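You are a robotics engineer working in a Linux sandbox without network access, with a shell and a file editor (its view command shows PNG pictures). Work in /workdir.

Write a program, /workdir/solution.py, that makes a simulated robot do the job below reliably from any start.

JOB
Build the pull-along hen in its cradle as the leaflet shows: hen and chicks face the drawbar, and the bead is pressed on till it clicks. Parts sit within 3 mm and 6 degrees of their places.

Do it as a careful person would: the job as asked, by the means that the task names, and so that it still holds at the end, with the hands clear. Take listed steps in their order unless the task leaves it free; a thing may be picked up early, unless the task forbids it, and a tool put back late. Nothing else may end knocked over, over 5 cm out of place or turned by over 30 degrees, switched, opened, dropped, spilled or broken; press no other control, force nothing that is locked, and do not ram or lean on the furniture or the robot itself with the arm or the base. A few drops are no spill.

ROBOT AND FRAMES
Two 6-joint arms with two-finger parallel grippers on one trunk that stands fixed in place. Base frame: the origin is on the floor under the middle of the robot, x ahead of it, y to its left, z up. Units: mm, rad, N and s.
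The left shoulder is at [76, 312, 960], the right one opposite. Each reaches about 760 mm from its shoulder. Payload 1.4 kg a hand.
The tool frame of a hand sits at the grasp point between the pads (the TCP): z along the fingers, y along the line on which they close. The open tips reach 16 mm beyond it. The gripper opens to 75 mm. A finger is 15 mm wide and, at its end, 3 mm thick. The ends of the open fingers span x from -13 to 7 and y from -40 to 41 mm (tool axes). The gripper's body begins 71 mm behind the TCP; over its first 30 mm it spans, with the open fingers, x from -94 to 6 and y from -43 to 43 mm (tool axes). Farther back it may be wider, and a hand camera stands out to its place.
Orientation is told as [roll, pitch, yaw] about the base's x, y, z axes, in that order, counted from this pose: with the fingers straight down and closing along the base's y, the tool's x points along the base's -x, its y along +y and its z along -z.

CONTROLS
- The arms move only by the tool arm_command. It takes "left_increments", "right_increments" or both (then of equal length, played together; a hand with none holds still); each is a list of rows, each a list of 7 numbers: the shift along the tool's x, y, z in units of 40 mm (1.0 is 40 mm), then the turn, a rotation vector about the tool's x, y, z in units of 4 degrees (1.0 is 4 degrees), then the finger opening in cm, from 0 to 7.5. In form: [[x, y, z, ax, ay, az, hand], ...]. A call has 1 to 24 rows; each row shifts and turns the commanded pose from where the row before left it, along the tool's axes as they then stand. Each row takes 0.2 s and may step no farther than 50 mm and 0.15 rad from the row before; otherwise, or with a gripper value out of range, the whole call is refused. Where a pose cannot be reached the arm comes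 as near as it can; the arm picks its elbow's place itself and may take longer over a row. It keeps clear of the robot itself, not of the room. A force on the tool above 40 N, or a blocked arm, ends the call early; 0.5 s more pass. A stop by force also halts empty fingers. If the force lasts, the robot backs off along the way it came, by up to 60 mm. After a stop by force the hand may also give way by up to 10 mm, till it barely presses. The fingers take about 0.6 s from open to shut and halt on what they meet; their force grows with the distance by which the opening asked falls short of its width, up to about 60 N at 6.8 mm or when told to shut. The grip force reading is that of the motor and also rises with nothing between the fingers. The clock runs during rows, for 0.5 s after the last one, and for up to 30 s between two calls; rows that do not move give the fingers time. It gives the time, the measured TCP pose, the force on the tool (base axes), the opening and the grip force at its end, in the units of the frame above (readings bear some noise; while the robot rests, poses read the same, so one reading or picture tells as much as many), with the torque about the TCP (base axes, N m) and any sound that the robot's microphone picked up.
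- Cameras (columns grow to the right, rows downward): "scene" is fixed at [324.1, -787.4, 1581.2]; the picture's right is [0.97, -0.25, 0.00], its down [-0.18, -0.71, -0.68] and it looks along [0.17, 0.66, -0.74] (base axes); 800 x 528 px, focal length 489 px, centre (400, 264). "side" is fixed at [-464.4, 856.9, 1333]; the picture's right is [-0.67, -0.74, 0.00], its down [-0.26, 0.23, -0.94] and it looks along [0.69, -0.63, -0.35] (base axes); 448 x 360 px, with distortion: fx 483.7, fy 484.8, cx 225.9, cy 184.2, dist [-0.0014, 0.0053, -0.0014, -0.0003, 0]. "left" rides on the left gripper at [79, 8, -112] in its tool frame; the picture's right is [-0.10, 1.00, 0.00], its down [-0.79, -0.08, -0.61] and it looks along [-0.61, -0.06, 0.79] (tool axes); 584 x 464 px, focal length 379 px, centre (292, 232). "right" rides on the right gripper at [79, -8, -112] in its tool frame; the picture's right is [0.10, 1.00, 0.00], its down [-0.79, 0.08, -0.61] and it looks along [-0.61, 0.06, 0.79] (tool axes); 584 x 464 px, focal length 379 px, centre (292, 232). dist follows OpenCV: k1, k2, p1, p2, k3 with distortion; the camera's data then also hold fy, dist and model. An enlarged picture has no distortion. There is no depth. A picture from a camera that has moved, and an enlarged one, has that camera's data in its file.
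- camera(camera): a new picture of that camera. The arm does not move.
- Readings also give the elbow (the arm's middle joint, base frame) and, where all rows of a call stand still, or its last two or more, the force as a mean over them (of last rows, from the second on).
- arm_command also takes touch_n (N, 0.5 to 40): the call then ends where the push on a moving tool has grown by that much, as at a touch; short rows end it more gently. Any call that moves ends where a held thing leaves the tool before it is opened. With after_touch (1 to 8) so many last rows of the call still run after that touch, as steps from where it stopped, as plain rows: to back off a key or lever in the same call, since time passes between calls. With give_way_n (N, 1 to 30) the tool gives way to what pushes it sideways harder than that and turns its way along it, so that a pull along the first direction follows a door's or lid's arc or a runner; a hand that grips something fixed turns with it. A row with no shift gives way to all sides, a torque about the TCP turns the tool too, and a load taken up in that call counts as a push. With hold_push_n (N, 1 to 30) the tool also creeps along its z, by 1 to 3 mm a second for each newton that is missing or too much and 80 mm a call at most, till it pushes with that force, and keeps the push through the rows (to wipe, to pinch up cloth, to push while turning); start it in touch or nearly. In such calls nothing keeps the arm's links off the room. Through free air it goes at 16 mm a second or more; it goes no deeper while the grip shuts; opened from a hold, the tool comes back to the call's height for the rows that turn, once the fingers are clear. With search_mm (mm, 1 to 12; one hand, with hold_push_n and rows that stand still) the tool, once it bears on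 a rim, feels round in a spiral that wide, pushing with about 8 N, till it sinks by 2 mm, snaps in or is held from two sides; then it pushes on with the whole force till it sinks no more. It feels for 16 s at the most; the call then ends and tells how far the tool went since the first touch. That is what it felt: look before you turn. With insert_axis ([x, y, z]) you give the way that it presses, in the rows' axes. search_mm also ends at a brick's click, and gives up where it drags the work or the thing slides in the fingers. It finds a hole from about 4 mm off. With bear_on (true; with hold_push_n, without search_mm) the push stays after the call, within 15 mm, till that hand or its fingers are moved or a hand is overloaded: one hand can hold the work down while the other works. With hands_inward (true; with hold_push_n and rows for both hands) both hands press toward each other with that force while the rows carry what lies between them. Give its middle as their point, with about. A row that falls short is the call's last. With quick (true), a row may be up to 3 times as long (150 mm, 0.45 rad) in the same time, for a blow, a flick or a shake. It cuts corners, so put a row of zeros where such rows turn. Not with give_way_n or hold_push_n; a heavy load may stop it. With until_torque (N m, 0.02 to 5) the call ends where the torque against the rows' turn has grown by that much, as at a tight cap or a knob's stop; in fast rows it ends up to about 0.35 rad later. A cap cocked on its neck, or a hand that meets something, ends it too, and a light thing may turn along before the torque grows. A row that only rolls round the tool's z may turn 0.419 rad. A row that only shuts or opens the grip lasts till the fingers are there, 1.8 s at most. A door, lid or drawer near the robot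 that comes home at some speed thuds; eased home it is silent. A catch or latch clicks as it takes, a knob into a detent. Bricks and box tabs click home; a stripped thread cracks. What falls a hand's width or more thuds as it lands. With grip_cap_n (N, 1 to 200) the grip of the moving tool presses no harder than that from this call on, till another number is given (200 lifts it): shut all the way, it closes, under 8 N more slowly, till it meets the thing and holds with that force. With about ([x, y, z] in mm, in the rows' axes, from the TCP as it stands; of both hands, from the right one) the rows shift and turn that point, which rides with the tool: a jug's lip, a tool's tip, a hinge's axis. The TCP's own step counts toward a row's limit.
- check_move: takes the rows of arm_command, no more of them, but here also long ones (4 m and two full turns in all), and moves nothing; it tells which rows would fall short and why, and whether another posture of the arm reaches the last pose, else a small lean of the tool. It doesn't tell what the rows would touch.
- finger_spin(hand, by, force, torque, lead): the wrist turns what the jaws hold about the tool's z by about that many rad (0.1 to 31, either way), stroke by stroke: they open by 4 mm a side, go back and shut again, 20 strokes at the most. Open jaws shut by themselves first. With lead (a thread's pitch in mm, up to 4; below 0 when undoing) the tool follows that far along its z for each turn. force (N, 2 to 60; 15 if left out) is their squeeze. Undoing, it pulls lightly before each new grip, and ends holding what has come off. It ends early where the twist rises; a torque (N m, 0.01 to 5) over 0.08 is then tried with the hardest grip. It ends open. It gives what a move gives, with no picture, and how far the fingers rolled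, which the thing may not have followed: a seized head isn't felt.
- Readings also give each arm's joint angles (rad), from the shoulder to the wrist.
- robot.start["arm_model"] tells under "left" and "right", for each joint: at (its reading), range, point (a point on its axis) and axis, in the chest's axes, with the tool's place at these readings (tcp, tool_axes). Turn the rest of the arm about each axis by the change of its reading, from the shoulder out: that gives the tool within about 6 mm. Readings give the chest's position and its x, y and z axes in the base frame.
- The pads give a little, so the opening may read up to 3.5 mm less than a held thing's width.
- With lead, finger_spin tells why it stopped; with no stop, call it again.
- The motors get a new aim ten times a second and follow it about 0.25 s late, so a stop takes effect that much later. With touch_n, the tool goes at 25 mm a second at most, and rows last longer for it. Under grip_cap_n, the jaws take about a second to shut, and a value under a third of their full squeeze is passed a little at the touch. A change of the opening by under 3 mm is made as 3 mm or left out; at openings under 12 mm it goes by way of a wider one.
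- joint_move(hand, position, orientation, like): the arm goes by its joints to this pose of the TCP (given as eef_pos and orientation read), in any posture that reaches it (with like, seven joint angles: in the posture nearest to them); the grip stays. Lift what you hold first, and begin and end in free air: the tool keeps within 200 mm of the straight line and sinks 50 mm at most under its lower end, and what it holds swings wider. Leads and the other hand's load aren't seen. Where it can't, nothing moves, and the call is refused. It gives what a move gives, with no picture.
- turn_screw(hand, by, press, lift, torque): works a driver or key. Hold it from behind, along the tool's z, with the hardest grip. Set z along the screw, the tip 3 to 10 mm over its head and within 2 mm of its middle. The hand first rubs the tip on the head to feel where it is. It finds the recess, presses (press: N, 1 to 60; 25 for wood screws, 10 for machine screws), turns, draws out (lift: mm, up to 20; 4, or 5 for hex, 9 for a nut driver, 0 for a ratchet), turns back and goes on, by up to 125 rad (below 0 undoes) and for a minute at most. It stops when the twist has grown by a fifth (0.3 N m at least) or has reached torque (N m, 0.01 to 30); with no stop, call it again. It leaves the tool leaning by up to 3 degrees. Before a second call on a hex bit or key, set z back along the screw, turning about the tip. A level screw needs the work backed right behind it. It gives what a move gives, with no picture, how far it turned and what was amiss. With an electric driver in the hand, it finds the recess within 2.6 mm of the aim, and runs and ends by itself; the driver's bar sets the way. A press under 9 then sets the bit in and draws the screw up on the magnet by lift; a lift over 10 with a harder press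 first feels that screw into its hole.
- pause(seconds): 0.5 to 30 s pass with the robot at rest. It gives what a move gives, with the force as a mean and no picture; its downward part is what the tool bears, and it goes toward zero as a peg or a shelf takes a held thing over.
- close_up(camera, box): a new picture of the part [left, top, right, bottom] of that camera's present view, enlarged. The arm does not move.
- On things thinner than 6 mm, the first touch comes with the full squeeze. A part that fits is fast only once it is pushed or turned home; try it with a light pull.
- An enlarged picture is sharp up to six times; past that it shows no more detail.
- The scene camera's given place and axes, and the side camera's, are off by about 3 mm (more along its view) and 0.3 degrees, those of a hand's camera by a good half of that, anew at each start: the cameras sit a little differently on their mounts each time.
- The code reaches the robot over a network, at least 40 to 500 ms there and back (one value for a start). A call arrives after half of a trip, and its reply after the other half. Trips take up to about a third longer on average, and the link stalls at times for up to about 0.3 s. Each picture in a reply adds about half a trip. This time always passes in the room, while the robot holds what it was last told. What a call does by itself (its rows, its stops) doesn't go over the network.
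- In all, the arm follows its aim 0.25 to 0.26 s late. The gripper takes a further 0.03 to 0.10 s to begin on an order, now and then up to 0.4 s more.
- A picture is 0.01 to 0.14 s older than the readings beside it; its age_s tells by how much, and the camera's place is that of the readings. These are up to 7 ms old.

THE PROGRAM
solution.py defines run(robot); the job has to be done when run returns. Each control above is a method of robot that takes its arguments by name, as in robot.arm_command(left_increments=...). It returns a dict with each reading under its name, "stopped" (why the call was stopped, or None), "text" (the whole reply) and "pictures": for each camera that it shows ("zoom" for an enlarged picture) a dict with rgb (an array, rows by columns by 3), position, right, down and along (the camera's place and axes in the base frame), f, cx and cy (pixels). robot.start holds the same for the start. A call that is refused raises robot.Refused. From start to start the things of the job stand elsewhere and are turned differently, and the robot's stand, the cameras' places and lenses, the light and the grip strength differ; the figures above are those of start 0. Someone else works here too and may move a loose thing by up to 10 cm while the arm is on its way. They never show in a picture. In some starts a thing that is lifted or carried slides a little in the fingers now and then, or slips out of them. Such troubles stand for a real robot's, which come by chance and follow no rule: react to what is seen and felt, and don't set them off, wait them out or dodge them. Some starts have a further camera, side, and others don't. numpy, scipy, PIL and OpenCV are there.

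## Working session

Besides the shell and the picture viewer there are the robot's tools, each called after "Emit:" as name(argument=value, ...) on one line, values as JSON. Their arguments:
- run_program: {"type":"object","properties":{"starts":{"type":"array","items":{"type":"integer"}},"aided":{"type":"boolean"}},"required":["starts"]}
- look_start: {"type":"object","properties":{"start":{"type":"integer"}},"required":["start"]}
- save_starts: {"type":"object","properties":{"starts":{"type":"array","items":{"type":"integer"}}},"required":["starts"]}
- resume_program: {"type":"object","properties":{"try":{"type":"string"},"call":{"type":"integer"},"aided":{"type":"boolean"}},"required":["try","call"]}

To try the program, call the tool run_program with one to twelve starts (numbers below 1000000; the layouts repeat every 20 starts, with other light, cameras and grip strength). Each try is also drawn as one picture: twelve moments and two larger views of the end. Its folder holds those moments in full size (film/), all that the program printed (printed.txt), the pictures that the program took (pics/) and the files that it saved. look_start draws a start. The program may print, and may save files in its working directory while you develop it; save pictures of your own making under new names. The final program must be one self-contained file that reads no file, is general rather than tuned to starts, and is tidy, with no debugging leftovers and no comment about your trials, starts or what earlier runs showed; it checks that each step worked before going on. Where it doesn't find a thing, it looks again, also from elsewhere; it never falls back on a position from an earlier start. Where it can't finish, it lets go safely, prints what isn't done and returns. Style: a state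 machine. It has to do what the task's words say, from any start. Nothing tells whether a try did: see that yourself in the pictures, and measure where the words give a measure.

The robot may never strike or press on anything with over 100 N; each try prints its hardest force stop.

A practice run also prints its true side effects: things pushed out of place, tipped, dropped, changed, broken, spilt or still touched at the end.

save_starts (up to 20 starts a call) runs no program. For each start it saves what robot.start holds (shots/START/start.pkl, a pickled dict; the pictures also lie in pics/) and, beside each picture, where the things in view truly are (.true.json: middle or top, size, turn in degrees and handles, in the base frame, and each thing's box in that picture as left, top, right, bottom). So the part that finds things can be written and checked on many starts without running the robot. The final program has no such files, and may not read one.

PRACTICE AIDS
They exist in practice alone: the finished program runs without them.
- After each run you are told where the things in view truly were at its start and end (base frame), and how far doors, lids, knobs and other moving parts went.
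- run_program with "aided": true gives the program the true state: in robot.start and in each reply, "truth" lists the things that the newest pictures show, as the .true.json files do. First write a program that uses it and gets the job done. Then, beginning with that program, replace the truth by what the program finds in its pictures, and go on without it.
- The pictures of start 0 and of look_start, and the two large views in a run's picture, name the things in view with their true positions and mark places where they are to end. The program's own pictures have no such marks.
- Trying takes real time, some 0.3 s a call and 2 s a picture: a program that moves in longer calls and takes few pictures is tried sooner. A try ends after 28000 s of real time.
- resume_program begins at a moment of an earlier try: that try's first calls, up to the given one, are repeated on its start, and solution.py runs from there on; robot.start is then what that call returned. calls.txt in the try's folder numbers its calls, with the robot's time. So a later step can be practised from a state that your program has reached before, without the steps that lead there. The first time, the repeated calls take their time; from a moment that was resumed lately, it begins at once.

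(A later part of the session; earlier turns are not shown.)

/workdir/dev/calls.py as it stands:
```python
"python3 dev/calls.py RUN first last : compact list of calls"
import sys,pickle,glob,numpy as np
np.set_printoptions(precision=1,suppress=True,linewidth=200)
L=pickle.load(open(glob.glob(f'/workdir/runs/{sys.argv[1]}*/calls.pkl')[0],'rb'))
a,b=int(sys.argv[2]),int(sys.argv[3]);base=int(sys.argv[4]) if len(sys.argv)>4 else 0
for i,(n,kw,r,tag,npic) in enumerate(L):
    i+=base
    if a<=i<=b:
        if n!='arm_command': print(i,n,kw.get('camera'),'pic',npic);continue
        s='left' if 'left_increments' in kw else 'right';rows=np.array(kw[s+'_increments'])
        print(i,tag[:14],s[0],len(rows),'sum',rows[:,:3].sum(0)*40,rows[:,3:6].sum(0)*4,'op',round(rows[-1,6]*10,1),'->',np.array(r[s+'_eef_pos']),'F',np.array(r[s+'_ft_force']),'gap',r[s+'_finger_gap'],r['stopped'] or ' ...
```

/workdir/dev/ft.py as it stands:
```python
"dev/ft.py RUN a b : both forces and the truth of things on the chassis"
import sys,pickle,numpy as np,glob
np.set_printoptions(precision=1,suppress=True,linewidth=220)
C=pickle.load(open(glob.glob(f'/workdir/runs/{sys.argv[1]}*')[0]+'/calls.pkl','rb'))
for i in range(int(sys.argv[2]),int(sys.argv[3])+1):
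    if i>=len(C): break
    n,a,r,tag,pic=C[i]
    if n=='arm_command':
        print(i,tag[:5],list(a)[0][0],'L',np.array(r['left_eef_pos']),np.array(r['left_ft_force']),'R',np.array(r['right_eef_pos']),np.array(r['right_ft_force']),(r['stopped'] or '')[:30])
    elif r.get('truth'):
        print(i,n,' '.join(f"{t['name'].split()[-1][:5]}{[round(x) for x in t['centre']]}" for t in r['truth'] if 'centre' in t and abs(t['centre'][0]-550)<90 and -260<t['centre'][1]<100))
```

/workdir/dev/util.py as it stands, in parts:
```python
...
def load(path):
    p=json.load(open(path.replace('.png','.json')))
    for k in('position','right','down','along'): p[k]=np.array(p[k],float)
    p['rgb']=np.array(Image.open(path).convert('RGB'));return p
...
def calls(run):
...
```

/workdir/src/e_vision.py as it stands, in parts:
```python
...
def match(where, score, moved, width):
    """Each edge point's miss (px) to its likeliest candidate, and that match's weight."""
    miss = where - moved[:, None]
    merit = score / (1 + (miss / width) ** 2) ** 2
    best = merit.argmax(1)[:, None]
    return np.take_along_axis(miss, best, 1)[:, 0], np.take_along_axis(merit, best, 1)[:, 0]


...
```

```bash
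cd /workdir; grep -n " scene " runs/053_start34/log.txt | sed 's/  */ /g' | grep -v " pin \| wheel " | cut -c1-170 | head -60; sed -n '/^class Camera/,/^class Cell/p' src/h_cell.py; python3 - <<'E'
import pickle,numpy as np
np.set_printoptions(precision=4,suppress=True)
C=pickle.load(open('/workdir/runs/053_start34/calls.pkl','rb'))
for i,(n,a,r,tag,pic) in enumerate(C):
    if i==0 or a.get('camera')=='scene':
        P=r['pictures'];p=P.get('zoom') or P['scene']
        print(i,pic,a.get('box'),np.array(p['position']),np.array(p['along']),round(p['f'],1),p['cx'],p['cy'])
E
```

```text
2: #1 scene cradle exp 331 cnt 304 sup 0.93 sure 0.93 det 0.73 d [ 5.34 -0.63 -0.48 0.19 -0.12 4.93] sd [0.57 1.19 1.66] wide
3: #1 scene cradle exp 324 cnt 300 sup 0.92 sure 0.92 det 0.73 d [ 0.12 -0.5 -1.04 0.15 -0.12 -0.01] sd [0.57 1.19 1.66] wide
4: #1 scene cradle exp 332 cnt 330 sup 0.98 sure 0.98 det 0.91 d [-0.08 0.39 -0.85 -0.17 0.09 -0.01] sd [0.55 1.15 1.59] wide
5: #2 scene tray1 exp 511 cnt 450 sup 0.99 sure 0.99 det 0.92 d [-4.01 8.19 0.17 -0.06 -0.04 0.82] sd [0.1 0.91 0.81] wide
6: #2 scene tray1 exp 453 cnt 448 sup 0.99 sure 0.99 det 0.92 d [-0.01 0.52 -0.28 -0.05 -0.01 0.01] sd [0.1 0.91 0.81] wide
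7: #2 scene tray1 exp 478 cnt 235 sup 0.53 sure 0.53 det 0.49 d [-10.4 -0.01 0.43 0.12 -0.17 0. ] sd [0.12 2.11 1.99] wide
8: #3 scene tray2 exp 625 cnt 610 sup 0.99 sure 0.99 det 0.89 d [-1.61 4.47 0.42 -0.09 0.16 1.61] sd [0.22 0.38 0.76] wide
9: #3 scene tray2 exp 622 cnt 611 sup 0.99 sure 0.99 det 0.89 d [-0.09 0.09 0.22 -0.08 0.17 0.01] sd [0.22 0.38 0.76] wide
10: #3 scene tray2 exp 653 cnt 288 sup 0.45 sure 0.55 det 0.33 d [ 1.13 -1.94 -2.74 -0.03 -0.22 -0.04] sd [0.31 0.52 1.05] wide
247: #64 scene chassis exp 353 cnt 187 sup 0.96 sure 0.96 det 0.92 d [ 0.16 -0.04 0.16 0. 0.07 -0.13] sd [0.18 0.37 0.5 ] 
266: #69 scene chassis exp 259 cnt 123 sup 0.92 sure 0.92 det 0.71 d [ 0.04 -0.19 0.1 0.08 0.09 0.01] sd [0.2 0.39 0.51] 
274: #71 scene chassis exp 292 cnt 183 sup 0.93 sure 0.93 det 0.72 d [ 0.04 -0.06 0.15 0.05 0.08 -0.01] sd [0.19 0.38 0.5 ] 
324: #84 scene chassis exp 35 cnt 20 sup 0.56 sure 0.76 det 0.34 d [-0.37 -0.1 0.01 -0.01 -0.01 0.04] sd [0.25 0.47 0.51] 
336: #88 scene chassis exp 39 cnt 34 sup 0.89 sure 0.89 det 0.84 d [-0.26 -0.25 -0.03 -0. 0.01 0.15] sd [0.2 0.52 0.52] 
347: #92 scene chassis exp 36 cnt 32 sup 0.91 sure 0.91 det 0.88 d [-0.09 -0.11 -0.04 -0.02 -0.02 0.08] sd [0.2 0.46 0.51] 
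359: #96 scene chassis exp 40 cnt 38 sup 0.95 sure 0.95 det 0.85 d [ 0.07 -0.13 -0.08 -0.03 -0.02 0.04] sd [0.2 0.48 0.51] 
368: #99 scene chassis exp 39 cnt 33 sup 0.92 sure 0.92 det 0.35 d [-5.88 -0.1 1.65 0.01 0.21 0.07] sd [0.73 1.91 2.22] 
380: #103 scene chassis exp 49 cnt 36 sup 0.77 sure 0.77 det 0.30 d [-0.05 -0.02 0.12 0.02 -0.01 0.03] sd [0.73 1.88 2.2 ] 
391: #107 scene chassis exp 49 cnt 34 sup 0.71 sure 0.71 det 0.27 d [-0.04 0.01 0.06 0.01 0. 0.01] sd [0.72 1.87 2.18] 
403: #111 scene chassis exp 49 cnt 35 sup 0.71 sure 0.71 det 0.27 d [ 0.07 0.05 -0.04 0.01 -0.01 0.04] sd [0.71 1.86 2.16] 
420: #115 scene chassis exp 61 cnt 45 sup 0.73 sure 0.73 det 0.35 d [-0.14 -0.28 -0.19 -0.08 0.06 -0. ] sd [0.68 1.82 2.08] 
442: #118 scene chassis exp 161 cnt 56 sup 0.70 sure 0.70 det 0.27 d [-0.13 0.12 -0.07 -0.02 0.03 -0.06] sd [0.66 1.7 1.94] 
443: #118 scene chassis exp 161 cnt 84 sup 0.85 sure 0.85 det 0.72 d [ 7.12 0.67 -1.97 0.28 -0.44 0.16] sd [0.59 1.75 1.88] 
462: #123 scene chassis exp 49 cnt 44 sup 0.86 sure 0.86 det 0.38 d [ 0.31 0.03 -0.05 -0.03 0.01 -0.1 ] sd [0.62 1.58 1.81] 
492: #126 scene chassis exp 158 cnt 54 sup 0.73 sure 0.73 det 0.32 d [ 0.29 -0.04 -0.07 -0.02 -0. -0. ] sd [0.59 1.53 1.75] 
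510: #130 scene chassis exp 149 cnt 108 sup 0.61 sure 0.61 det 0.29 d [ 0.53 -0.22 -0.82 -0.19 -0.18 0.32] sd [0.49 1.17 1.47] 
657: #157 scene chassis exp 263 cnt 70 sup 0.46 sure 0.46 det 0.35 d [-0.6 0.04 0.01 -0.13 -0.02 -0.06] sd [0.45 0.89 1.23] 
667: #160 scene chassis exp 251 cnt 75 sup 0.46 sure 0.46 det 0.38 d [-1.16 -0.39 0.05 -0.08 -0.02 -0.08] sd [0.44 0.9 1.24] 
707: #168 scene chassis exp 265 cnt 82 sup 0.51 sure 0.51 det 0.40 d [ 0.03 -0.06 -0.08 -0.09 0.04 -0.13] sd [0.45 0.89 1.22] 
717: #171 scene chassis exp 250 cnt 70 sup 0.44 sure 0.44 det 0.38 d [-0.16 -0.44 0.11 -0.07 0.01 -0.2 ] sd [0.45 0.87 1.19] 
719: #171 scene chassis exp 233 cnt 79 sup 0.46 sure 0.46 det 0.39 d [-1.29 -0.42 -0.02 -0.14 0.48 0.17] sd [0.44 0.9 1.25] 
720: #171 scene chassis exp 260 cnt 154 sup 0.94 sure 0.94 det 0.82 d [ 6.04 0.85 -1.75 -0.04 -0.08 -0.26] sd [0.33 0.63 0.9 ] 
735: #173 scene chassis exp 215 cnt 72 sup 0.50 sure 0.50 det 0.39 d [-1.33 -0.62 0.08 -0.06 0.01 -0.09] sd [0.33 0.67 0.9 ] 
756: #176 scene chassis exp 145 cnt 38 sup 0.44 sure 0.44 det 0.45 d [-0.33 0.45 0. -0.1 -0. -0.06] sd [0.49 0.7 0.93] 
758: #176 scene chassis exp 145 cnt 75 sup 0.90 sure 0.90 det 0.87 d [ 6.5 0.97 -0.92 -0.11 0.18 0.18] sd [0.45 0.88 1.1 ] 
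761: #176 scene chassis exp 148 cnt 33 sup 0.39 sure 0.40 det 0.51 d [ 1.65 1.23 -1.07 0.3 0.19 0.24] sd [0.44 0.74 0.99] 
764: judge rear right linchpin scene side AMISS [-0.93 1. 6.2 6.45 5.69 -0.34]
class Camera(Node):
    def __init__(self, belief, name, picture, arm=None):
        if arm is None:
            super().__init__(belief, None, camera_pose(picture), spread([3, 3, 6], 0.4))
        else:
            super().__init__(belief, arm, inv(arm.read) @ camera_pose(picture), spread(2, 0.3))
        self.name, self.balance = name, None
        self.lens = View(picture)
        self.view(picture)

    def covers(self, point):
        seen = place(inv(self.pose), point)
        return seen[2] > 40 and self.lens.inside(self.lens.pixels(seen), 10)

    def view(self, picture):
        if self.balance is None:
            self.balance = white_balance(View(picture, self.pose))
        return View(picture, self.pose, (1, 1, 1) if self.balance is None else self.balance)


def white_balance(view):
    """Gains that make the table grey, or None if too little of it is seen."""
    spots = np.array([(x, y, TABLE) for x in range(350, 760, 10) for y in range(-600, 450, 10)])
    pixels = view.project(spots)
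    pixels = pixels[view.inside(pixels)]
    if len(pixels) < 200:
        return None
    colours = view.sample(pixels[:, None])[:, 0]
    colours = colours[(np.linalg.norm(hues(colours)[:, :2], axis=1) < 0.28)
                      & (colours.mean(1) > 0.6 * np.percentile(colours.mean(1), 80))]
    if len(colours) < 100:
        return None
    grey = np.median(colours, 0)
    return TABLE_GREY / grey


class Cell:
0 0 None [ 923.4 -917.8 1852.5] [-0.3389  0.59   -0.7328] 713.3 400.0 264.0
1 1 [266, 193, 618, 426] [ 923.4 -917.8 1852.5] [-0.3389  0.59   -0.7328] 1616.3 304.8 160.9
2 2 [422, 147, 650, 297] [ 923.4 -917.8 1852.5] [-0.3389  0.59   -0.7328] 2502.7 -77.2 411.4
3 3 [152, 292, 510, 528] [ 923.4 -917.8 1852.5] [-0.3389  0.59   -0.7328] 1593.9 554.2 -61.9
164 64 [328, 286, 461, 374] [ 923.4 -917.8 1852.5] [-0.3389  0.59   -0.7328] 4279.6 433.0 -132.0
180 69 [313, 280, 447, 368] [ 923.4 -917.8 1852.5] [-0.3389  0.59   -0.7328] 4258.3 519.4 -94.2
183 71 [313, 280, 447, 368] [ 923.4 -917.8 1852.5] [-0.3389  0.59   -0.7328] 4258.3 519.4 -94.2
221 84 [432, 236, 565, 324] [ 923.4 -917.8 1852.5] [-0.3389  0.59   -0.7328] 4279.6 -191.0 168.0
231 88 [431, 235, 565, 323] [ 923.4 -917.8 1852.5] [-0.3389  0.59   -0.7328] 4258.3 -185.1 174.4
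238 92 [431, 235, 564, 323] [ 923.4 -917.8 1852.5] [-0.3389  0.59   -0.7328] 4279.6 -185.0 174.0
252 96 [431, 235, 564, 323] [ 923.4 -917.8 1852.5] [-0.3389  0.59   -0.7328] 4279.6 -185.0 174.0
258 99 [431, 235, 564, 323] [ 923.4 -917.8 1852.5] [-0.3389  0.59   -0.7328] 4279.6 -185.0 174.0
266 103 [428, 233, 562, 321] [ 923.4 -917.8 1852.5] [-0.3389  0.59   -0.7328] 4258.3 -167.2 186.4
276 107 [428, 233, 562, 321] [ 923.4 -917.8 1852.5] [-0.3389  0.59   -0.7328] 4258.3 -167.2 186.4
284 111 [428, 233, 562, 321] [ 923.4 -917.8 1852.5] [-0.3389  0.59   -0.7328] 4258.3 -167.2 186.4
295 115 [428, 234, 562, 322] [ 923.4 -917.8 1852.5] [-0.3389  0.59   -0.7328] 4258.3 -167.2 180.4
300 118 [413, 227, 547, 315] [ 923.4 -917.8 1852.5] [-0.3389  0.59   -0.7328] 4258.3 -77.6 222.2
314 123 [428, 233, 561, 321] [ 923.4 -917.8 1852.5] [-0.3389  0.59   -0.7328] 4279.6 -167.0 186.0
327 126 [413, 227, 547, 315] [ 923.4 -917.8 1852.5] [-0.3389  0.59   -0.7328] 4258.3 -77.6 222.2
340 130 [428, 233, 561, 321] [ 923.4 -917.8 1852.5] [-0.3389  0.59   -0.7328] 4279.6 -167.0 186.0
425 157 [374, 305, 507, 393] [ 923.4 -917.8 1852.5] [-0.3389  0.59   -0.7328] 4279.6 157.0 -246.0
432 160 [374, 305, 507, 393] [ 923.4 -917.8 1852.5] [-0.3389  0.59   -0.7328] 4279.6 157.0 -246.0
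461 168 [373, 305, 507, 393] [ 923.4 -917.8 1852.5] [-0.3389  0.59   -0.7328] 4258.3 161.2 -243.5
466 171 [373, 305, 507, 393] [ 923.4 -917.8 1852.5] [-0.3389  0.59   -0.7328] 4258.3 161.2 -243.5
475 173 [374, 305, 507, 393] [ 923.4 -917.8 1852.5] [-0.3389  0.59   -0.7328] 4279.6 157.0 -246.0
496 176 [373, 306, 506, 394] [ 923.4 -917.8 1852.5] [-0.3389  0.59   -0.7328] 4279.6 163.0 -252.0
```

```bash
cd /workdir; dev/v 053_start34 213 266 'wheel|chassis' | cut -c1-140 | sed 's/ sure [0-9.]*//' ; python3 dev/ft.py 053_start34 221 284 | grep close_up | sed 's/wheel\[50[0-9], -20[0-9], 78[0-9]\]//;s/wheel\[59[0-9], -20[0-9], 78[0-9]\]//' | uniq -f2
```

```text
= line_up 217 p81
 #82 left chassis exp 115 cnt 113 sup 0.99 det 0.86 d [1. 0 1.6 -0.1 -0.2 0] sd [0.4 0.1 0.2] 
 #83 right chassis exp 304 cnt 298 sup 0.99 det 0.80 d [-0.5 0.2 -0.1 0 0 0.6] sd [0.2 0.4 0.1] 
 #84 scene chassis exp 35 cnt 20 sup 0.56 det 0.34 d [-0.3 -0.1 0 0 0 0] sd [0.2 0.4 0.5] 
 #85 side chassis exp 165 cnt 127 sup 0.93 det 0.92 d [-1.1 0.9 0.1 0 0 0.6] sd [0.6 1.2 0.7] 
 #82 left wheel exp 79 cnt 72 sup 0.94 det 0.88 d [0 0 0 0 0.2 0] sd [0.4 0 0.1] 
 #83 right wheel exp 57 cnt 54 sup 0.98 det 0.95 d [-1.5 0 0 0 -0.2 0] sd [0.3 0.4 0.1] 
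 #84 scene wheel exp 48 cnt 17 sup 0.34 det 0.42 d [-0.5 0 0.1 0 0 0] sd [0.1 0.4 0.5] 
 #85 side wheel exp 22 cnt 21 sup 0.95 det 0.95 d [-0.2 0.1 -0.1 0 0 0] sd [0.7 1.2 0.7] 
 watch [47.0 0 -1.3 0.3 0.4 -0.1] hold [-1.2 0 0.1 0.1 -0.2 0] ch [0.2 0.5 0]
= enter 222 p85
 advance F 0 -> [39.8 3.3 -1.3 0 0.1 0] read [7.6 -5.1 -1.7]
 #86 left chassis exp 132 cnt 105 sup 0.81 det 0.80 d [-0.7 0.7 -0.1 0 -0.3 0] sd [0.5 0.1 0.2] 
 #87 right chassis exp 294 cnt 289 sup 1.00 det 0.81 d [0.2 -0.1 0 0 0 0.3] sd [0.2 0.4 0.2] 
 #88 scene chassis exp 39 cnt 34 sup 0.89 det 0.84 d [-0.2 -0.2 0 0 0 0.1] sd [0.2 0.5 0.5] 
 #89 side chassis exp 168 cnt 135 sup 0.94 det 0.92 d [-0.1 -0.1 0.4 0 0 0] sd [0.6 1.1 0.6] 
 #86 left wheel exp 80 cnt 72 sup 0.96 det 0.92 d [0.6 0 0 0 0.2 0] sd [0.3 0 0.1] 
 #87 right wheel exp 48 cnt 48 sup 0.94 det 0.96 d [1.1 -1.0 -0.2 -0.1 -0.2 -0.1] sd [0.3 0.4 0.1] 
 #88 scene wheel exp 49 cnt 47 sup 1.00 det 0.96 d [-0.1 -0.5 -0.3 0 0 -0.1] sd [0.1 0.4 0.5] 
 #89 side wheel exp 23 cnt 23 sup 0.96 det 0.93 d [0.2 -0.4 0.2 0 0 0] sd [0.6 1.1 0.6] 
 watch [42.1 1.5 -1.7 -0.1 0.2 -0.3] hold [-0.1 -0.1 0 0 -0.2 0.1] ch [-0.3 0.3 0]
= line_up 234 p89
 #90 left chassis exp 114 cnt 112 sup 0.99 det 0.90 d [0 0 0.4 0 -0.1 0] sd [0.3 0.1 0.2] 
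 #91 right chassis exp 305 cnt 302 sup 1.00 det 0.78 d [0.1 -0.1 0 0 0 0.1] sd [0.2 0.3 0.1] 
 #92 scene chassis exp 36 cnt 32 sup 0.91 det 0.88 d [0 -0.1 0 0 0 0] sd [0.2 0.4 0.5] 
 #93 side chassis exp 166 cnt 126 sup 0.94 det 0.94 d [-0.1 0 0.3 0 0 0] sd [0.5 1.0 0.6] 
 #90 left wheel exp 85 cnt 76 sup 0.88 det 0.88 d [0 0.1 0 0.1 0.2 0] sd [0.3 0 0.1] 
 #91 right wheel exp 62 cnt 59 sup 0.97 det 0.97 d [-0.7 0.1 0.1 0 -0.2 0] sd [0.3 0.3 0.1] 
 #92 scene wheel exp 52 cnt 48 sup 1.00 det 0.97 d [-0.3 -0.2 0 -0.1 0 0] sd [0.1 0.4 0.5] 
 #93 side wheel exp 20 cnt 21 sup 1.00 det 0.96 d [0.1 -0.1 0.1 0 0 0] sd [0.5 1.0 0.6] 
 watch [47.6 0.3 0 0 0 -0.2] hold [-0.7 0 0.1 0 -0.2 0] ch [-0.3 0.3 0]
= enter 239 p93
 advance F 0 -> [39.0 2.4 -0.1 0.1 0 0.2] read [7.2 -5. -1.5]
 #94 left chassis exp 130 cnt 117 sup 0.97 det 0.84 d [-1.3 0.8 -0.2 0.1 -0.3 0] sd [0.3 0.1 0.1] 
 #95 right chassis exp 292 cnt 289 sup 1.00 det 0.79 d [0.6 -0.4 0 0 0 0.1] sd [0.3 0.4 0.2] 
 #96 scene chassis exp 40 cnt 38 sup 0.95 det 0.85 d [0 -0.1 0 0 0 0] sd [0.2 0.4 0.5] 
 #94 left wheel exp 82 cnt 75 sup 0.95 det 0.92 d [0.4 0 -0.1 0 0.1 0] sd [0.3 0 0] 
 #95 right wheel exp 50 cnt 50 sup 0.98 det 0.96 d [0.6 -0.2 0 0 -0.1 -0.1] sd [0.3 0.3 0.1] 
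 #96 scene wheel exp 50 cnt 49 sup 1.00 det 0.95 d [0.7 0.3 0 0 0 0] sd [0.1 0.4 0.5] 
 watch [41.4 1.7 -0.4 0 0.1 0.2] hold [0 0 0 0 -0.2 0] ch [-0.4 0.4 0]
= line_up 254 p96
 #97 left chassis exp 111 cnt 110 sup 1.00 det 0.91 d [-1.5 2.1 1.5 0 0.7 0] sd [1.3 0.4 0.7] 
 #98 right chassis exp 308 cnt 297 sup 0.99 det 0.83 d [2.4 2.3 -1.5 0.3 0.3 0.5] sd [0.4 0.6 0.3] 
 #99 scene chassis exp 39 cnt 33 sup 0.92 det 0.35 d [-5.8 -0.1 1.6 0 0.2 0] sd [0.7 1.9 2.2] 
 #100 side chassis exp 167 cnt 126 sup 0.93 det 0.91 d [-0.3 -0.4 0.5 0 0 0] sd [1.0 1.9 1.1] 
 #97 left wheel exp 78 cnt 71 sup 0.90 det 0.88 d [0 0 -0.1 0 0.2 0] sd [0.3 0 0.1] 
 #98 right wheel exp 59 cnt 51 sup 0.93 det 0.89 d [-3.7 0.1 1.4 -0.1 0 -0.1] sd [0.5 0.7 0.3] 
 #99 scene wheel exp 54 cnt 26 sup 0.53 det 0.33 d [0.3 -0.1 0.1 0 0 0] sd [0.5 1.8 2.1] 
 #100 side wheel exp 21 cnt 21 sup 0.95 det 0.94 d [-0.4 0.6 -0.1 0 0 0] sd [1.0 1.9 1.0] 
 watch [46.7 -3.5 0.1 -0.1 -0.2 -0.4] hold [-0.7 0 0.2 0 -0.3 0.3] ch [-0.3 0.4 0]
= enter 259 p100
 advance F 0 -> [40.2 1.0 -0.4 0.1 0 0.3] read [7.9 -4.4 -2.]
 #101 left chassis exp 126 cnt 127 sup 0.98 det 0.72 d [-1.0 -0.5 0.5 -0.1 0.5 -0.1] sd [0.3 0.1 0.1] 
 #102 right chassis exp 284 cnt 280 sup 1.00 det 0.83 d [0.3 0.3 -0.1 0 0 0.1] sd [0.3 0.5 0.2] 
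 #103 scene chassis exp 49 cnt 36 sup 0.77 det 0.30 d [0 0 0.1 0 0 0] sd [0.7 1.8 2.2] 
 #104 side chassis exp 169 cnt 123 sup 0.92 det 0.92 d [-0.1 -0.3 0.3 0 0 0] sd [0.8 1.6 0.9] 
 #101 left wheel exp 82 cnt 83 sup 0.99 det 0.92 d [0.5 0 -0.1 0 0 0] sd [0.3 0 0] 
 #102 right wheel exp 46 cnt 47 sup 0.96 det 0.98 d [0.4 -0.9 0.1 0 0 -0.1] sd [0.4 0.5 0.2] 
 #103 scene wheel exp 49 cnt 24 sup 0.49 det 0.25 d [0 0 0.1 0 0 0] sd [0.5 1.8 2.1] 
 #104 side wheel exp 23 cnt 24 sup 0.96 det 0.97 d [0.1 -0.2 0 0 0 0] sd [0.9 1.6 0.9] 
 watch [42.0 1.4 -0.3 0.1 -0.1 0.2] hold [0 0 0 0 0 0.2] ch [-0.3 0 0]
221 close_up   wheel[637, 6, 786]
229 close_up   wheel[633, 9, 785]
236 close_up   wheel[638, 8, 786]
250 close_up   wheel[632, 10, 786]
256 close_up   wheel[637, 6, 786]
264 close_up   wheel[633, 11, 785]
274 close_up   wheel[637, 7, 790]
282 close_up   wheel[632, 11, 785]
```

```bash
cd /workdir; sed -n '/^class Fit/,$p' src/e_vision.py
```

```text
class Fit:
    """Lays some bodies, which move as one, on the edges seen in a view.

    pivot is a frame that moves with them, and covariance tells how far it may be off along its
    own axes. The last touch goes by the leading bodies alone, if enough of them shows.
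    The result is pose, where the pivot is seen; information and pull are what the picture alone
    says about it; support is the share of the outline that was found, detail that of all edges,
    and sureness also counts a patch of the right colour that stands out from its surroundings.
    """

    def __init__(self, view, bodies, movers, pivot, covariance, leaders=None):
        self.view, self.bodies, self.movers = view, bodies, list(movers)
        self.prior = np.linalg.inv(covariance)
        self.start = self.pose = pivot
        self.information, self.pull = np.zeros((6, 6)), np.zeros(6)
        self.count, self.support, self.detail, self.sureness = 0, 0.0, 0.0, 0.0
        self.backdrop = Drawing(view, bodies, set(range(len(bodies))) - set(self.movers))
        edges = self._edges()
        self.expected = int(edges["outline"].sum())
        if self.expected < 6:
            return
        rows = motion_rows(view, pivot, edges)
        doubt = np.sqrt(np.percentile(((rows @ covariance) * rows).sum(1), 80))
        if doubt > 4:
            self._jump(edges, rows, min(3 * doubt, 90))
        for reach, blur, width in [(12, 1.5, 3.5)] * (int(doubt > 2) + int(doubt > 12)) + [(6, 1.2, 2.0)]:
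            self._refine(edges if self.pose is pivot else self._edges(), reach, blur, width)
        edges = self._edges()
        leading = np.isin(edges["body"], leaders or self.movers)
        if (leading & edges["outline"]).sum() > 50:
            edges = picked(edges, leading)
        self._refine(edges, 3, 1.0, 0.8)
        if self.count:
            rim = picked(edges, edges["outline"])
            around = view.sample((rim["pixel"] + 6 * rim["normal"])[:, None])[:, 0]
            cover = self.drawing.cover(self.movers)
            stands_out = cover - np.mean(likeness(hues(around), rim["paint"]) > 0.15)
            self.sureness = max(self.support * min(1, cover / 0.6), min(stands_out, 3 * self.support))

    def _edges(self):
        motion = self.pose @ inv(self.start)
        bodies = [(shape, motion @ T if i in self.movers else T)
                  for i, (shape, T) in enumerate(self.bodies)]
        self.drawing = Drawing(self.view, bodies, self.movers, self.backdrop)
        parts = [self.drawing.edges(i) for i in self.movers]
        for i, edges in zip(self.movers, parts):
            edges["point"] = place(inv(self.pose) @ bodies[i][1], edges["point"])
            edges["body"] = np.full(len(edges["point"]), i)
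        return {key: np.concatenate([p[key] for p in parts]) for key in parts[0]}

    def _step(self, information, pull):
        return np.linalg.solve(information + self.prior, pull + self.prior @ offset(self.pose, self.start))

    def _jump(self, edges, rows, reach):
        shift = best_shift(self.view, edges, reach, max(2.0, reach / 18))
        weight = 2.0 / len(rows)
        self.pose = nudged(self.pose, self._step(weight * rows.T @ rows,
                                                 weight * rows.T @ (edges["normal"] @ shift)))

    def _refine(self, edges, reach, blur, width):
        if width > 3:
            edges = picked(edges, edges["outline"])
        if edges["outline"].sum() < 4:
            self.count, self.support = 0, 0.0
            return
        where, score = edge_candidates(self.view, edges, reach, blur)
        rows = motion_rows(self.view, self.pose, edges)
        # A whole outline may seem a little too wide or too narrow; that tells nothing of its distance.
        swell = edges["outline"] * np.hypot(0.3, 0.08 * self.view.f / edges["depth"])
        moved = np.zeros(len(rows))
        for blur_of_match in np.geomspace(0.7 * reach, width, 7):
            miss, merit = match(where, score, moved, blur_of_match)
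            weight = 0.5 * merit / (0.5 * blur_of_match + 0.4) ** 2
            seen = miss + moved
            link, size = rows.T @ (weight * swell), 1 + weight @ swell ** 2
            information = rows.T @ (rows * weight[:, None]) - np.outer(link, link) / size
            pull = rows.T @ (weight * seen) - link * (weight @ (swell * seen)) / size
            step = self._step(information, pull)
            moved = rows @ step
            moved += swell * (weight @ (swell * (seen - moved))) / size
        self.information = information
        self.pull = pull + information @ offset(self.start, self.pose)
        self.pose = nudged(self.pose, step)
        hit = match(where, score, moved, 2.0)[1] > 0.12
        self.count = int((hit & edges["outline"]).sum())
        self.support, self.detail = self.count / edges["outline"].sum(), hit.mean()
```

```bash
cd /workdir; python3 dev/calls.py 053_start34 221 252 | grep -v close_up | cut -c1-140
```

```text
223 enter front ri l 2 sum [-0.4  0.9 -1.8] [-0.1 -0.4 -0.4] op 0.0 -> [637.9  -2.8 814.3] F [ 8.  -4.8 -0.7] gap 53.0 
224 enter front ri l 2 sum [-1.   3.3  1.1] [-0.1  0.1  0.2] op 0.0 -> [638.9   0.3 814.9] F [ 7.9 -4.9 -1.3] gap 53.0 
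225 enter front ri l 2 sum [4.4 0.  1.7] [-0.2  0.6  0.2] op 0.0 -> [639.4  -0.7 815.1] F [-5.7  2.9 -0.1] gap 53.0 
226 enter front ri l 2 sum [ 0.4  1.1 -0.3] [-0.1  0.1  0. ] op 0.0 -> [639.6  -0.4 815.7] F [ 0.3 -0.5  0.3] gap 53.0 
227 enter front ri l 2 sum [-2.4 -1.5 -0.8] [ 0.3 -0.5 -0.3] op 0.0 -> [639.4  -0.2 815. ] F [10.9 -6.5 -2.2] gap 53.0 
228 enter front ri l 5 sum [ 5.4  0.9 -5.2] [-0.2 -0.  -0.2] op 0.0 -> [630.6   1.1 811.5] F [ 7.6 -5.1 -1.7] gap 53.0 
233 enter front ri l 2 sum [6.4 2.  3.5] [0.1 1.2 0.8] op 0.0 -> [631.    1.6 810.3] F [ 3.4 -2.2 -0.7] gap 53.0 
234 enter front ri l 3 sum [-7.7  0.9  7.2] [0.2 0.  0.1] op 0.0 -> [641.1   2.7 810.5] F [-9.1  4.6  0.3] gap 53.0 
235 line_up front  l 3 sum [-4.1 -4.6 -6.5] [-0.6 -1.4 -0.8] op 0.0 -> [637.5  -1.1 813.6] F [ 8.1 -4.5 -1.5] gap 53.0 
240 enter front ri l 2 sum [ 1.3  0.1 -1.3] [-0.1  0.  -0.2] op 0.0 -> [635.4  -0.7 812.4] F [ 2.1 -0.8 -2.5] gap 53.0 
241 enter front ri l 3 sum [2.9 3.5 2.2] [-0.5  0.7  0.1] op 0.0 -> [635.8   1.9 811.5] F [ 1.  -0.4 -0.5] gap 53.0 
242 enter front ri l 2 sum [-3.7 -2.6 -1.6] [ 0.3 -0.7 -0.1] op 0.0 -> [638.8  -1.2 818.3] F [-6.7  4.6 -0.3] gap 53.0 
243 enter front ri l 2 sum [1.3 0.8 0.2] [0.3 0.2 0.2] op 0.0 -> [636.8   1.7 812.1] F [ 6.8 -4.7 -1.4] gap 53.0 
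244 enter front ri l 2 sum [ 1.8 -1.  -0.5] [0.1 0.3 0.2] op 0.0 -> [635.1   0.4 811. ] F [ 5.9 -3.6 -1.1] gap 53.0 
245 enter front ri l 2 sum [-2.   1.3  0.4] [-0.4 -0.4 -0.1] op 0.0 -> [637.7  -0.4 815.9] F [-10.1   6.5  -0.2] gap 53.0 
246 enter front ri l 2 sum [ 1.3 -0.3  0.4] [0.1 0.  0. ] op 0.0 -> [637.4  -0.7 815.7] F [ 1.3 -0.6  1.1] gap 53.0 
247 enter front ri l 2 sum [2.1 1.4 0.9] [-0.3  0.3  0. ] op 0.0 -> [634.    1.8 807.4] F [ 7.2 -4.6 -2.1] gap 53.0 
248 enter front ri l 2 sum [-1.4 -0.8 -1.3] [0.1 0.1 0.1] op 0.0 -> [636.5   0.1 813.8] F [-5.4  4.5 -1.2] gap 53.0 
249 enter front ri l 4 sum [ 3.2 -1.1 -5.9] [ 0.2 -0.5 -0.5] op 0.0 -> [628.4   0.5 812.4] F [ 7.2 -5.  -1.5] gap 53.0 
```

```bash
cd /workdir; cat > dev/dets.py <<'E'
import sys,re,glob,numpy as np
rows=[]
for d in sorted(sum([glob.glob(f'/workdir/runs/{a}*') for a in sys.argv[1:]],[])):
    st=''
    for l in open(d+'/log.txt'):
        m=re.match(r'== (\w+) \[(.*)\] call (\d+)',l)
        if m: st=m[1]+' '+m[2]
        m=re.match(r'\s*#(\d+) (\w+) (\w+) exp (\d+) cnt (\d+) sup ([\d.]+) sure ([\d.-]+) det ([\d.]+) d \[(.*?)\] sd \[(.*?)\] ?(\w*)',l)
        if m and not m[11]:
            v=np.array(m[9].split(),float)
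            rows.append((d.split('/')[-1],m[1],m[2],m[3],int(m[4]),float(m[6]),float(m[7]),float(m[8]),np.linalg.norm(v[:3]),st))
big=[r for r in rows if r[8]>3.5 and r[5]>0.75 and r[6]>0.55 and r[4]>=15]
print(len(rows),len(big),np.histogram([r[7] for r in big],np.arange(0,1.05,.1))[0])
for r in big:
    if r[7]<0.55: print(*r[:8],round(r[8],1),r[9])
E
python3 dev/dets.py 042 043 053
```

```text
13335 329 [  0   1   1   2  11  16  20  57 106 115]
042_start12 299 left teal 53 0.87 0.87 0.42 4.6 grasp teal feather
042_start24 284 left orange 41 0.83 0.83 0.52 6.6 reach orange feather
042_start24 326 right teal 29 0.97 0.97 0.52 4.2 reach teal feather
042_start26 302 right comb 75 0.83 0.91 0.54 6.8 approach comb
042_start29 16 right chassis 175 0.9 0.9 0.46 6.1 approach rear right wheel
042_start39 9 right cradle 82 0.77 0.77 0.49 33.5 survey 
042_start39 97 left wheel 60 0.97 0.97 0.4 5.6 push front right wheel
043_start13 286 left teal 37 0.88 0.88 0.38 6.9 grasp teal feather
043_start14 290 left teal 40 0.93 0.93 0.4 4.1 grasp teal feather
043_start18 194 left wing 70 0.77 0.59 0.45 5.4 check right wing
043_start18 241 right orange 45 0.8 0.88 0.53 7.1 reach orange feather
053_start19 137 right chassis 380 0.85 0.85 0.51 5.5 tamp rear right linchpin
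053_start19 144 left chassis 184 0.91 0.91 0.14 3.6 approach rear left linchpin
053_start19 366 side teal 26 0.9 0.9 0.49 10.1 approach teal feather
053_start34 99 scene chassis 39 0.92 0.92 0.35 6.1 line_up front right wheel
053_start34 116 left wheel 56 0.98 0.98 0.47 15.7 check front right wheel
053_start34 116 left wheel 56 1.0 1.0 0.45 14.4 check front right wheel
053_start34 124 left wheel 53 1.0 1.0 0.52 9.4 check front right wheel
053_start34 131 left wheel 47 1.0 1.0 0.49 9.4 check front right wheel
053_start34 136 right chassis 174 0.81 0.81 0.28 6.1 approach front left wheel
053_start36 66 right wheel 103 0.96 0.96 0.48 5.1 check rear left wheel
```

```bash
cd /workdir; cat dev/sub.py; sed -n '/^class Seat/,/^def /p' src/j_route.py; sed -n '/^class Thing/,/^class Camera/p' src/h_cell.py
```

```text
import os;os.chdir('/workdir')
def sub(f,a,b):
    f=f if '/' in f else __import__('glob').glob(f'/workdir/src/{f}*.py')[0]
    s=open(f).read();assert s.count(a)==1,(f,s.count(a),a);open(f,'w').write(s.replace(a,b))
def between(f,a,b,new):
    "replaces from a up to (not including) b"
    f=f if '/' in f else __import__('glob').glob(f'/workdir/src/{f}*.py')[0]
    s=open(f).read();assert s.count(a)==1,(f,s.count(a),a);i=s.index(a);j=s.index(b,i+1) if b else len(s);open(f,'w').write(s[:i]+new+s[j:])
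class Seat:
    """A place for a part on its host. The part leaves it along out, after depth mm.

    Where working at it would roll the chassis, hold tells on which side to press the chassis down.
    """

    def __init__(self, name, kind, host, at, out, depth, hold=0):
        self.name, self.kind, self.host, self.local = name, kind, host, frame(at)
        self.local_out, self.depth, self.hold = out, depth, hold
        self.shorts = SHORTS.get(kind, (0,))
        self.whole, self.part, self.done = self, None, False

    @cached_property
    def perch(self):
        """The outer end of the seat, where a part can wait for a better grip or the other hand."""
        short = PERCHES[self.kind]
        perch = Seat(self.name, self.kind, self.host, self.local[:3, 3] + short * self.local_out,
                     self.local_out, self.depth - short, self.hold)
        perch.shorts, perch.whole = (0,), self
        return perch

    @property
    def pose(self):
        return self.host.pose @ self.local

    @property
    def middle(self):
        return place(self.pose, SHAPES[self.kind].middle)

    @property
    def out(self):
        return self.host.pose[:3, :3] @ self.local_out

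    def receive(self, part, play, short=0.0):
        part.put(self.host, shifted(self.local, short * self.local_out), play)
        part.seat, self.part = self, part

    def way_from(self, poses):
        """The shift that takes a part from some pose in this seat to just outside it."""
        short = (poses[..., :3, 3] - self.pose[:3, 3]) @ self.out
        return np.multiply.outer(np.maximum(self.depth - short, 0) + HOVER, self.out)

    def variants(self, leaning):
        """Poses in which a part may be let go here, and their costs."""
        leans = [(np.eye(3), 0.0)]
        if leaning:
            leans += [(turn(side * axis, 2.5), 2.5) for axis in np.eye(3) for side in (1, -1)]
        found = [(shifted(self.pose @ frame(R=lean), self.out * short) @ likeness, 2 * np.sqrt(short) + cost)
                 for short in self.shorts for lean, cost in leans for likeness in likenesses(self.kind)]
        return map(np.array, zip(*found))

    def entered(self, pose):
        short, aside, _ = self.misfit(pose)
        return short < self.depth - 2.2 and aside < 2.5

    def misfit(self, pose):
        """How far a part at some pose is short of this seat and beside it (mm), and turned (degrees)."""
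        relative = inv(self.pose) @ pose
        step = offset(np.eye(4), relative @ inv(nearest_likeness(self.kind, relative)))
        turned = np.cross(step[3:], self.local_out) if self.kind in ROUND else step[3:]
        return (step[:3] @ self.local_out, np.linalg.norm(np.cross(step[:3], self.local_out)),
                np.linalg.norm(turned) / DEGREE)


def way_out(seat, pose):
class Thing(Node):
    """A part or a fixture, with its shape. A held part's doubts are given along the hand's axes."""

    def __init__(self, belief, kind, parent, base, sigma):
        super().__init__(belief, parent, base, sigma)
        self.kind, self.shape = kind, SHAPES[kind]
        self.found, self.handled, self.play = True, False, sigma
        self.seat = self.origin = None

    @property
    def holder(self):
        return self.parent if isinstance(self.parent, Arm) else None

    @property
    def known(self):
        return all(thing.found for thing in lineage(self))

    @property
    def wander(self):
        """How far it may go when something disturbs it."""
        if self.holder:
            return SLID
        if self.kind == "chassis":
            return spread(1.5, [0.5, 5, 0.4])
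        return SHIFTED if self.parent or self.kind not in FIXTURES else on_table(12, 4)

    def _doubt(self, sigma):
        axes = twists(inv(self.base) @ PINCH_POINT) if self.holder else np.eye(6)
        return axes * sigma ** 2 @ axes.T

    def put(self, parent, base, sigma):
        self.parent, self.base, self.play = parent, base, sigma
        self.belief.fade(self.index, 0, self._doubt(sigma))

    def loosen(self, sigma):
        if not isinstance(self.parent, Thing):
            self.base, self.belief.x[self.index] = self.local, 0
        self.belief.fade(self.index, 1, self._doubt(sigma))

    def jostle(self):
        """It may have moved within the play that it has on its host, and so may they on theirs."""
        for thing in lineage(self)[1:]:
            self.belief.fade(thing.index, 0.7, 0.7 * thing.play)

    def unseat(self):
        if self.seat:
            self.seat.part, self.seat, self.origin = None, None, self.seat


class Camera(Node):
```

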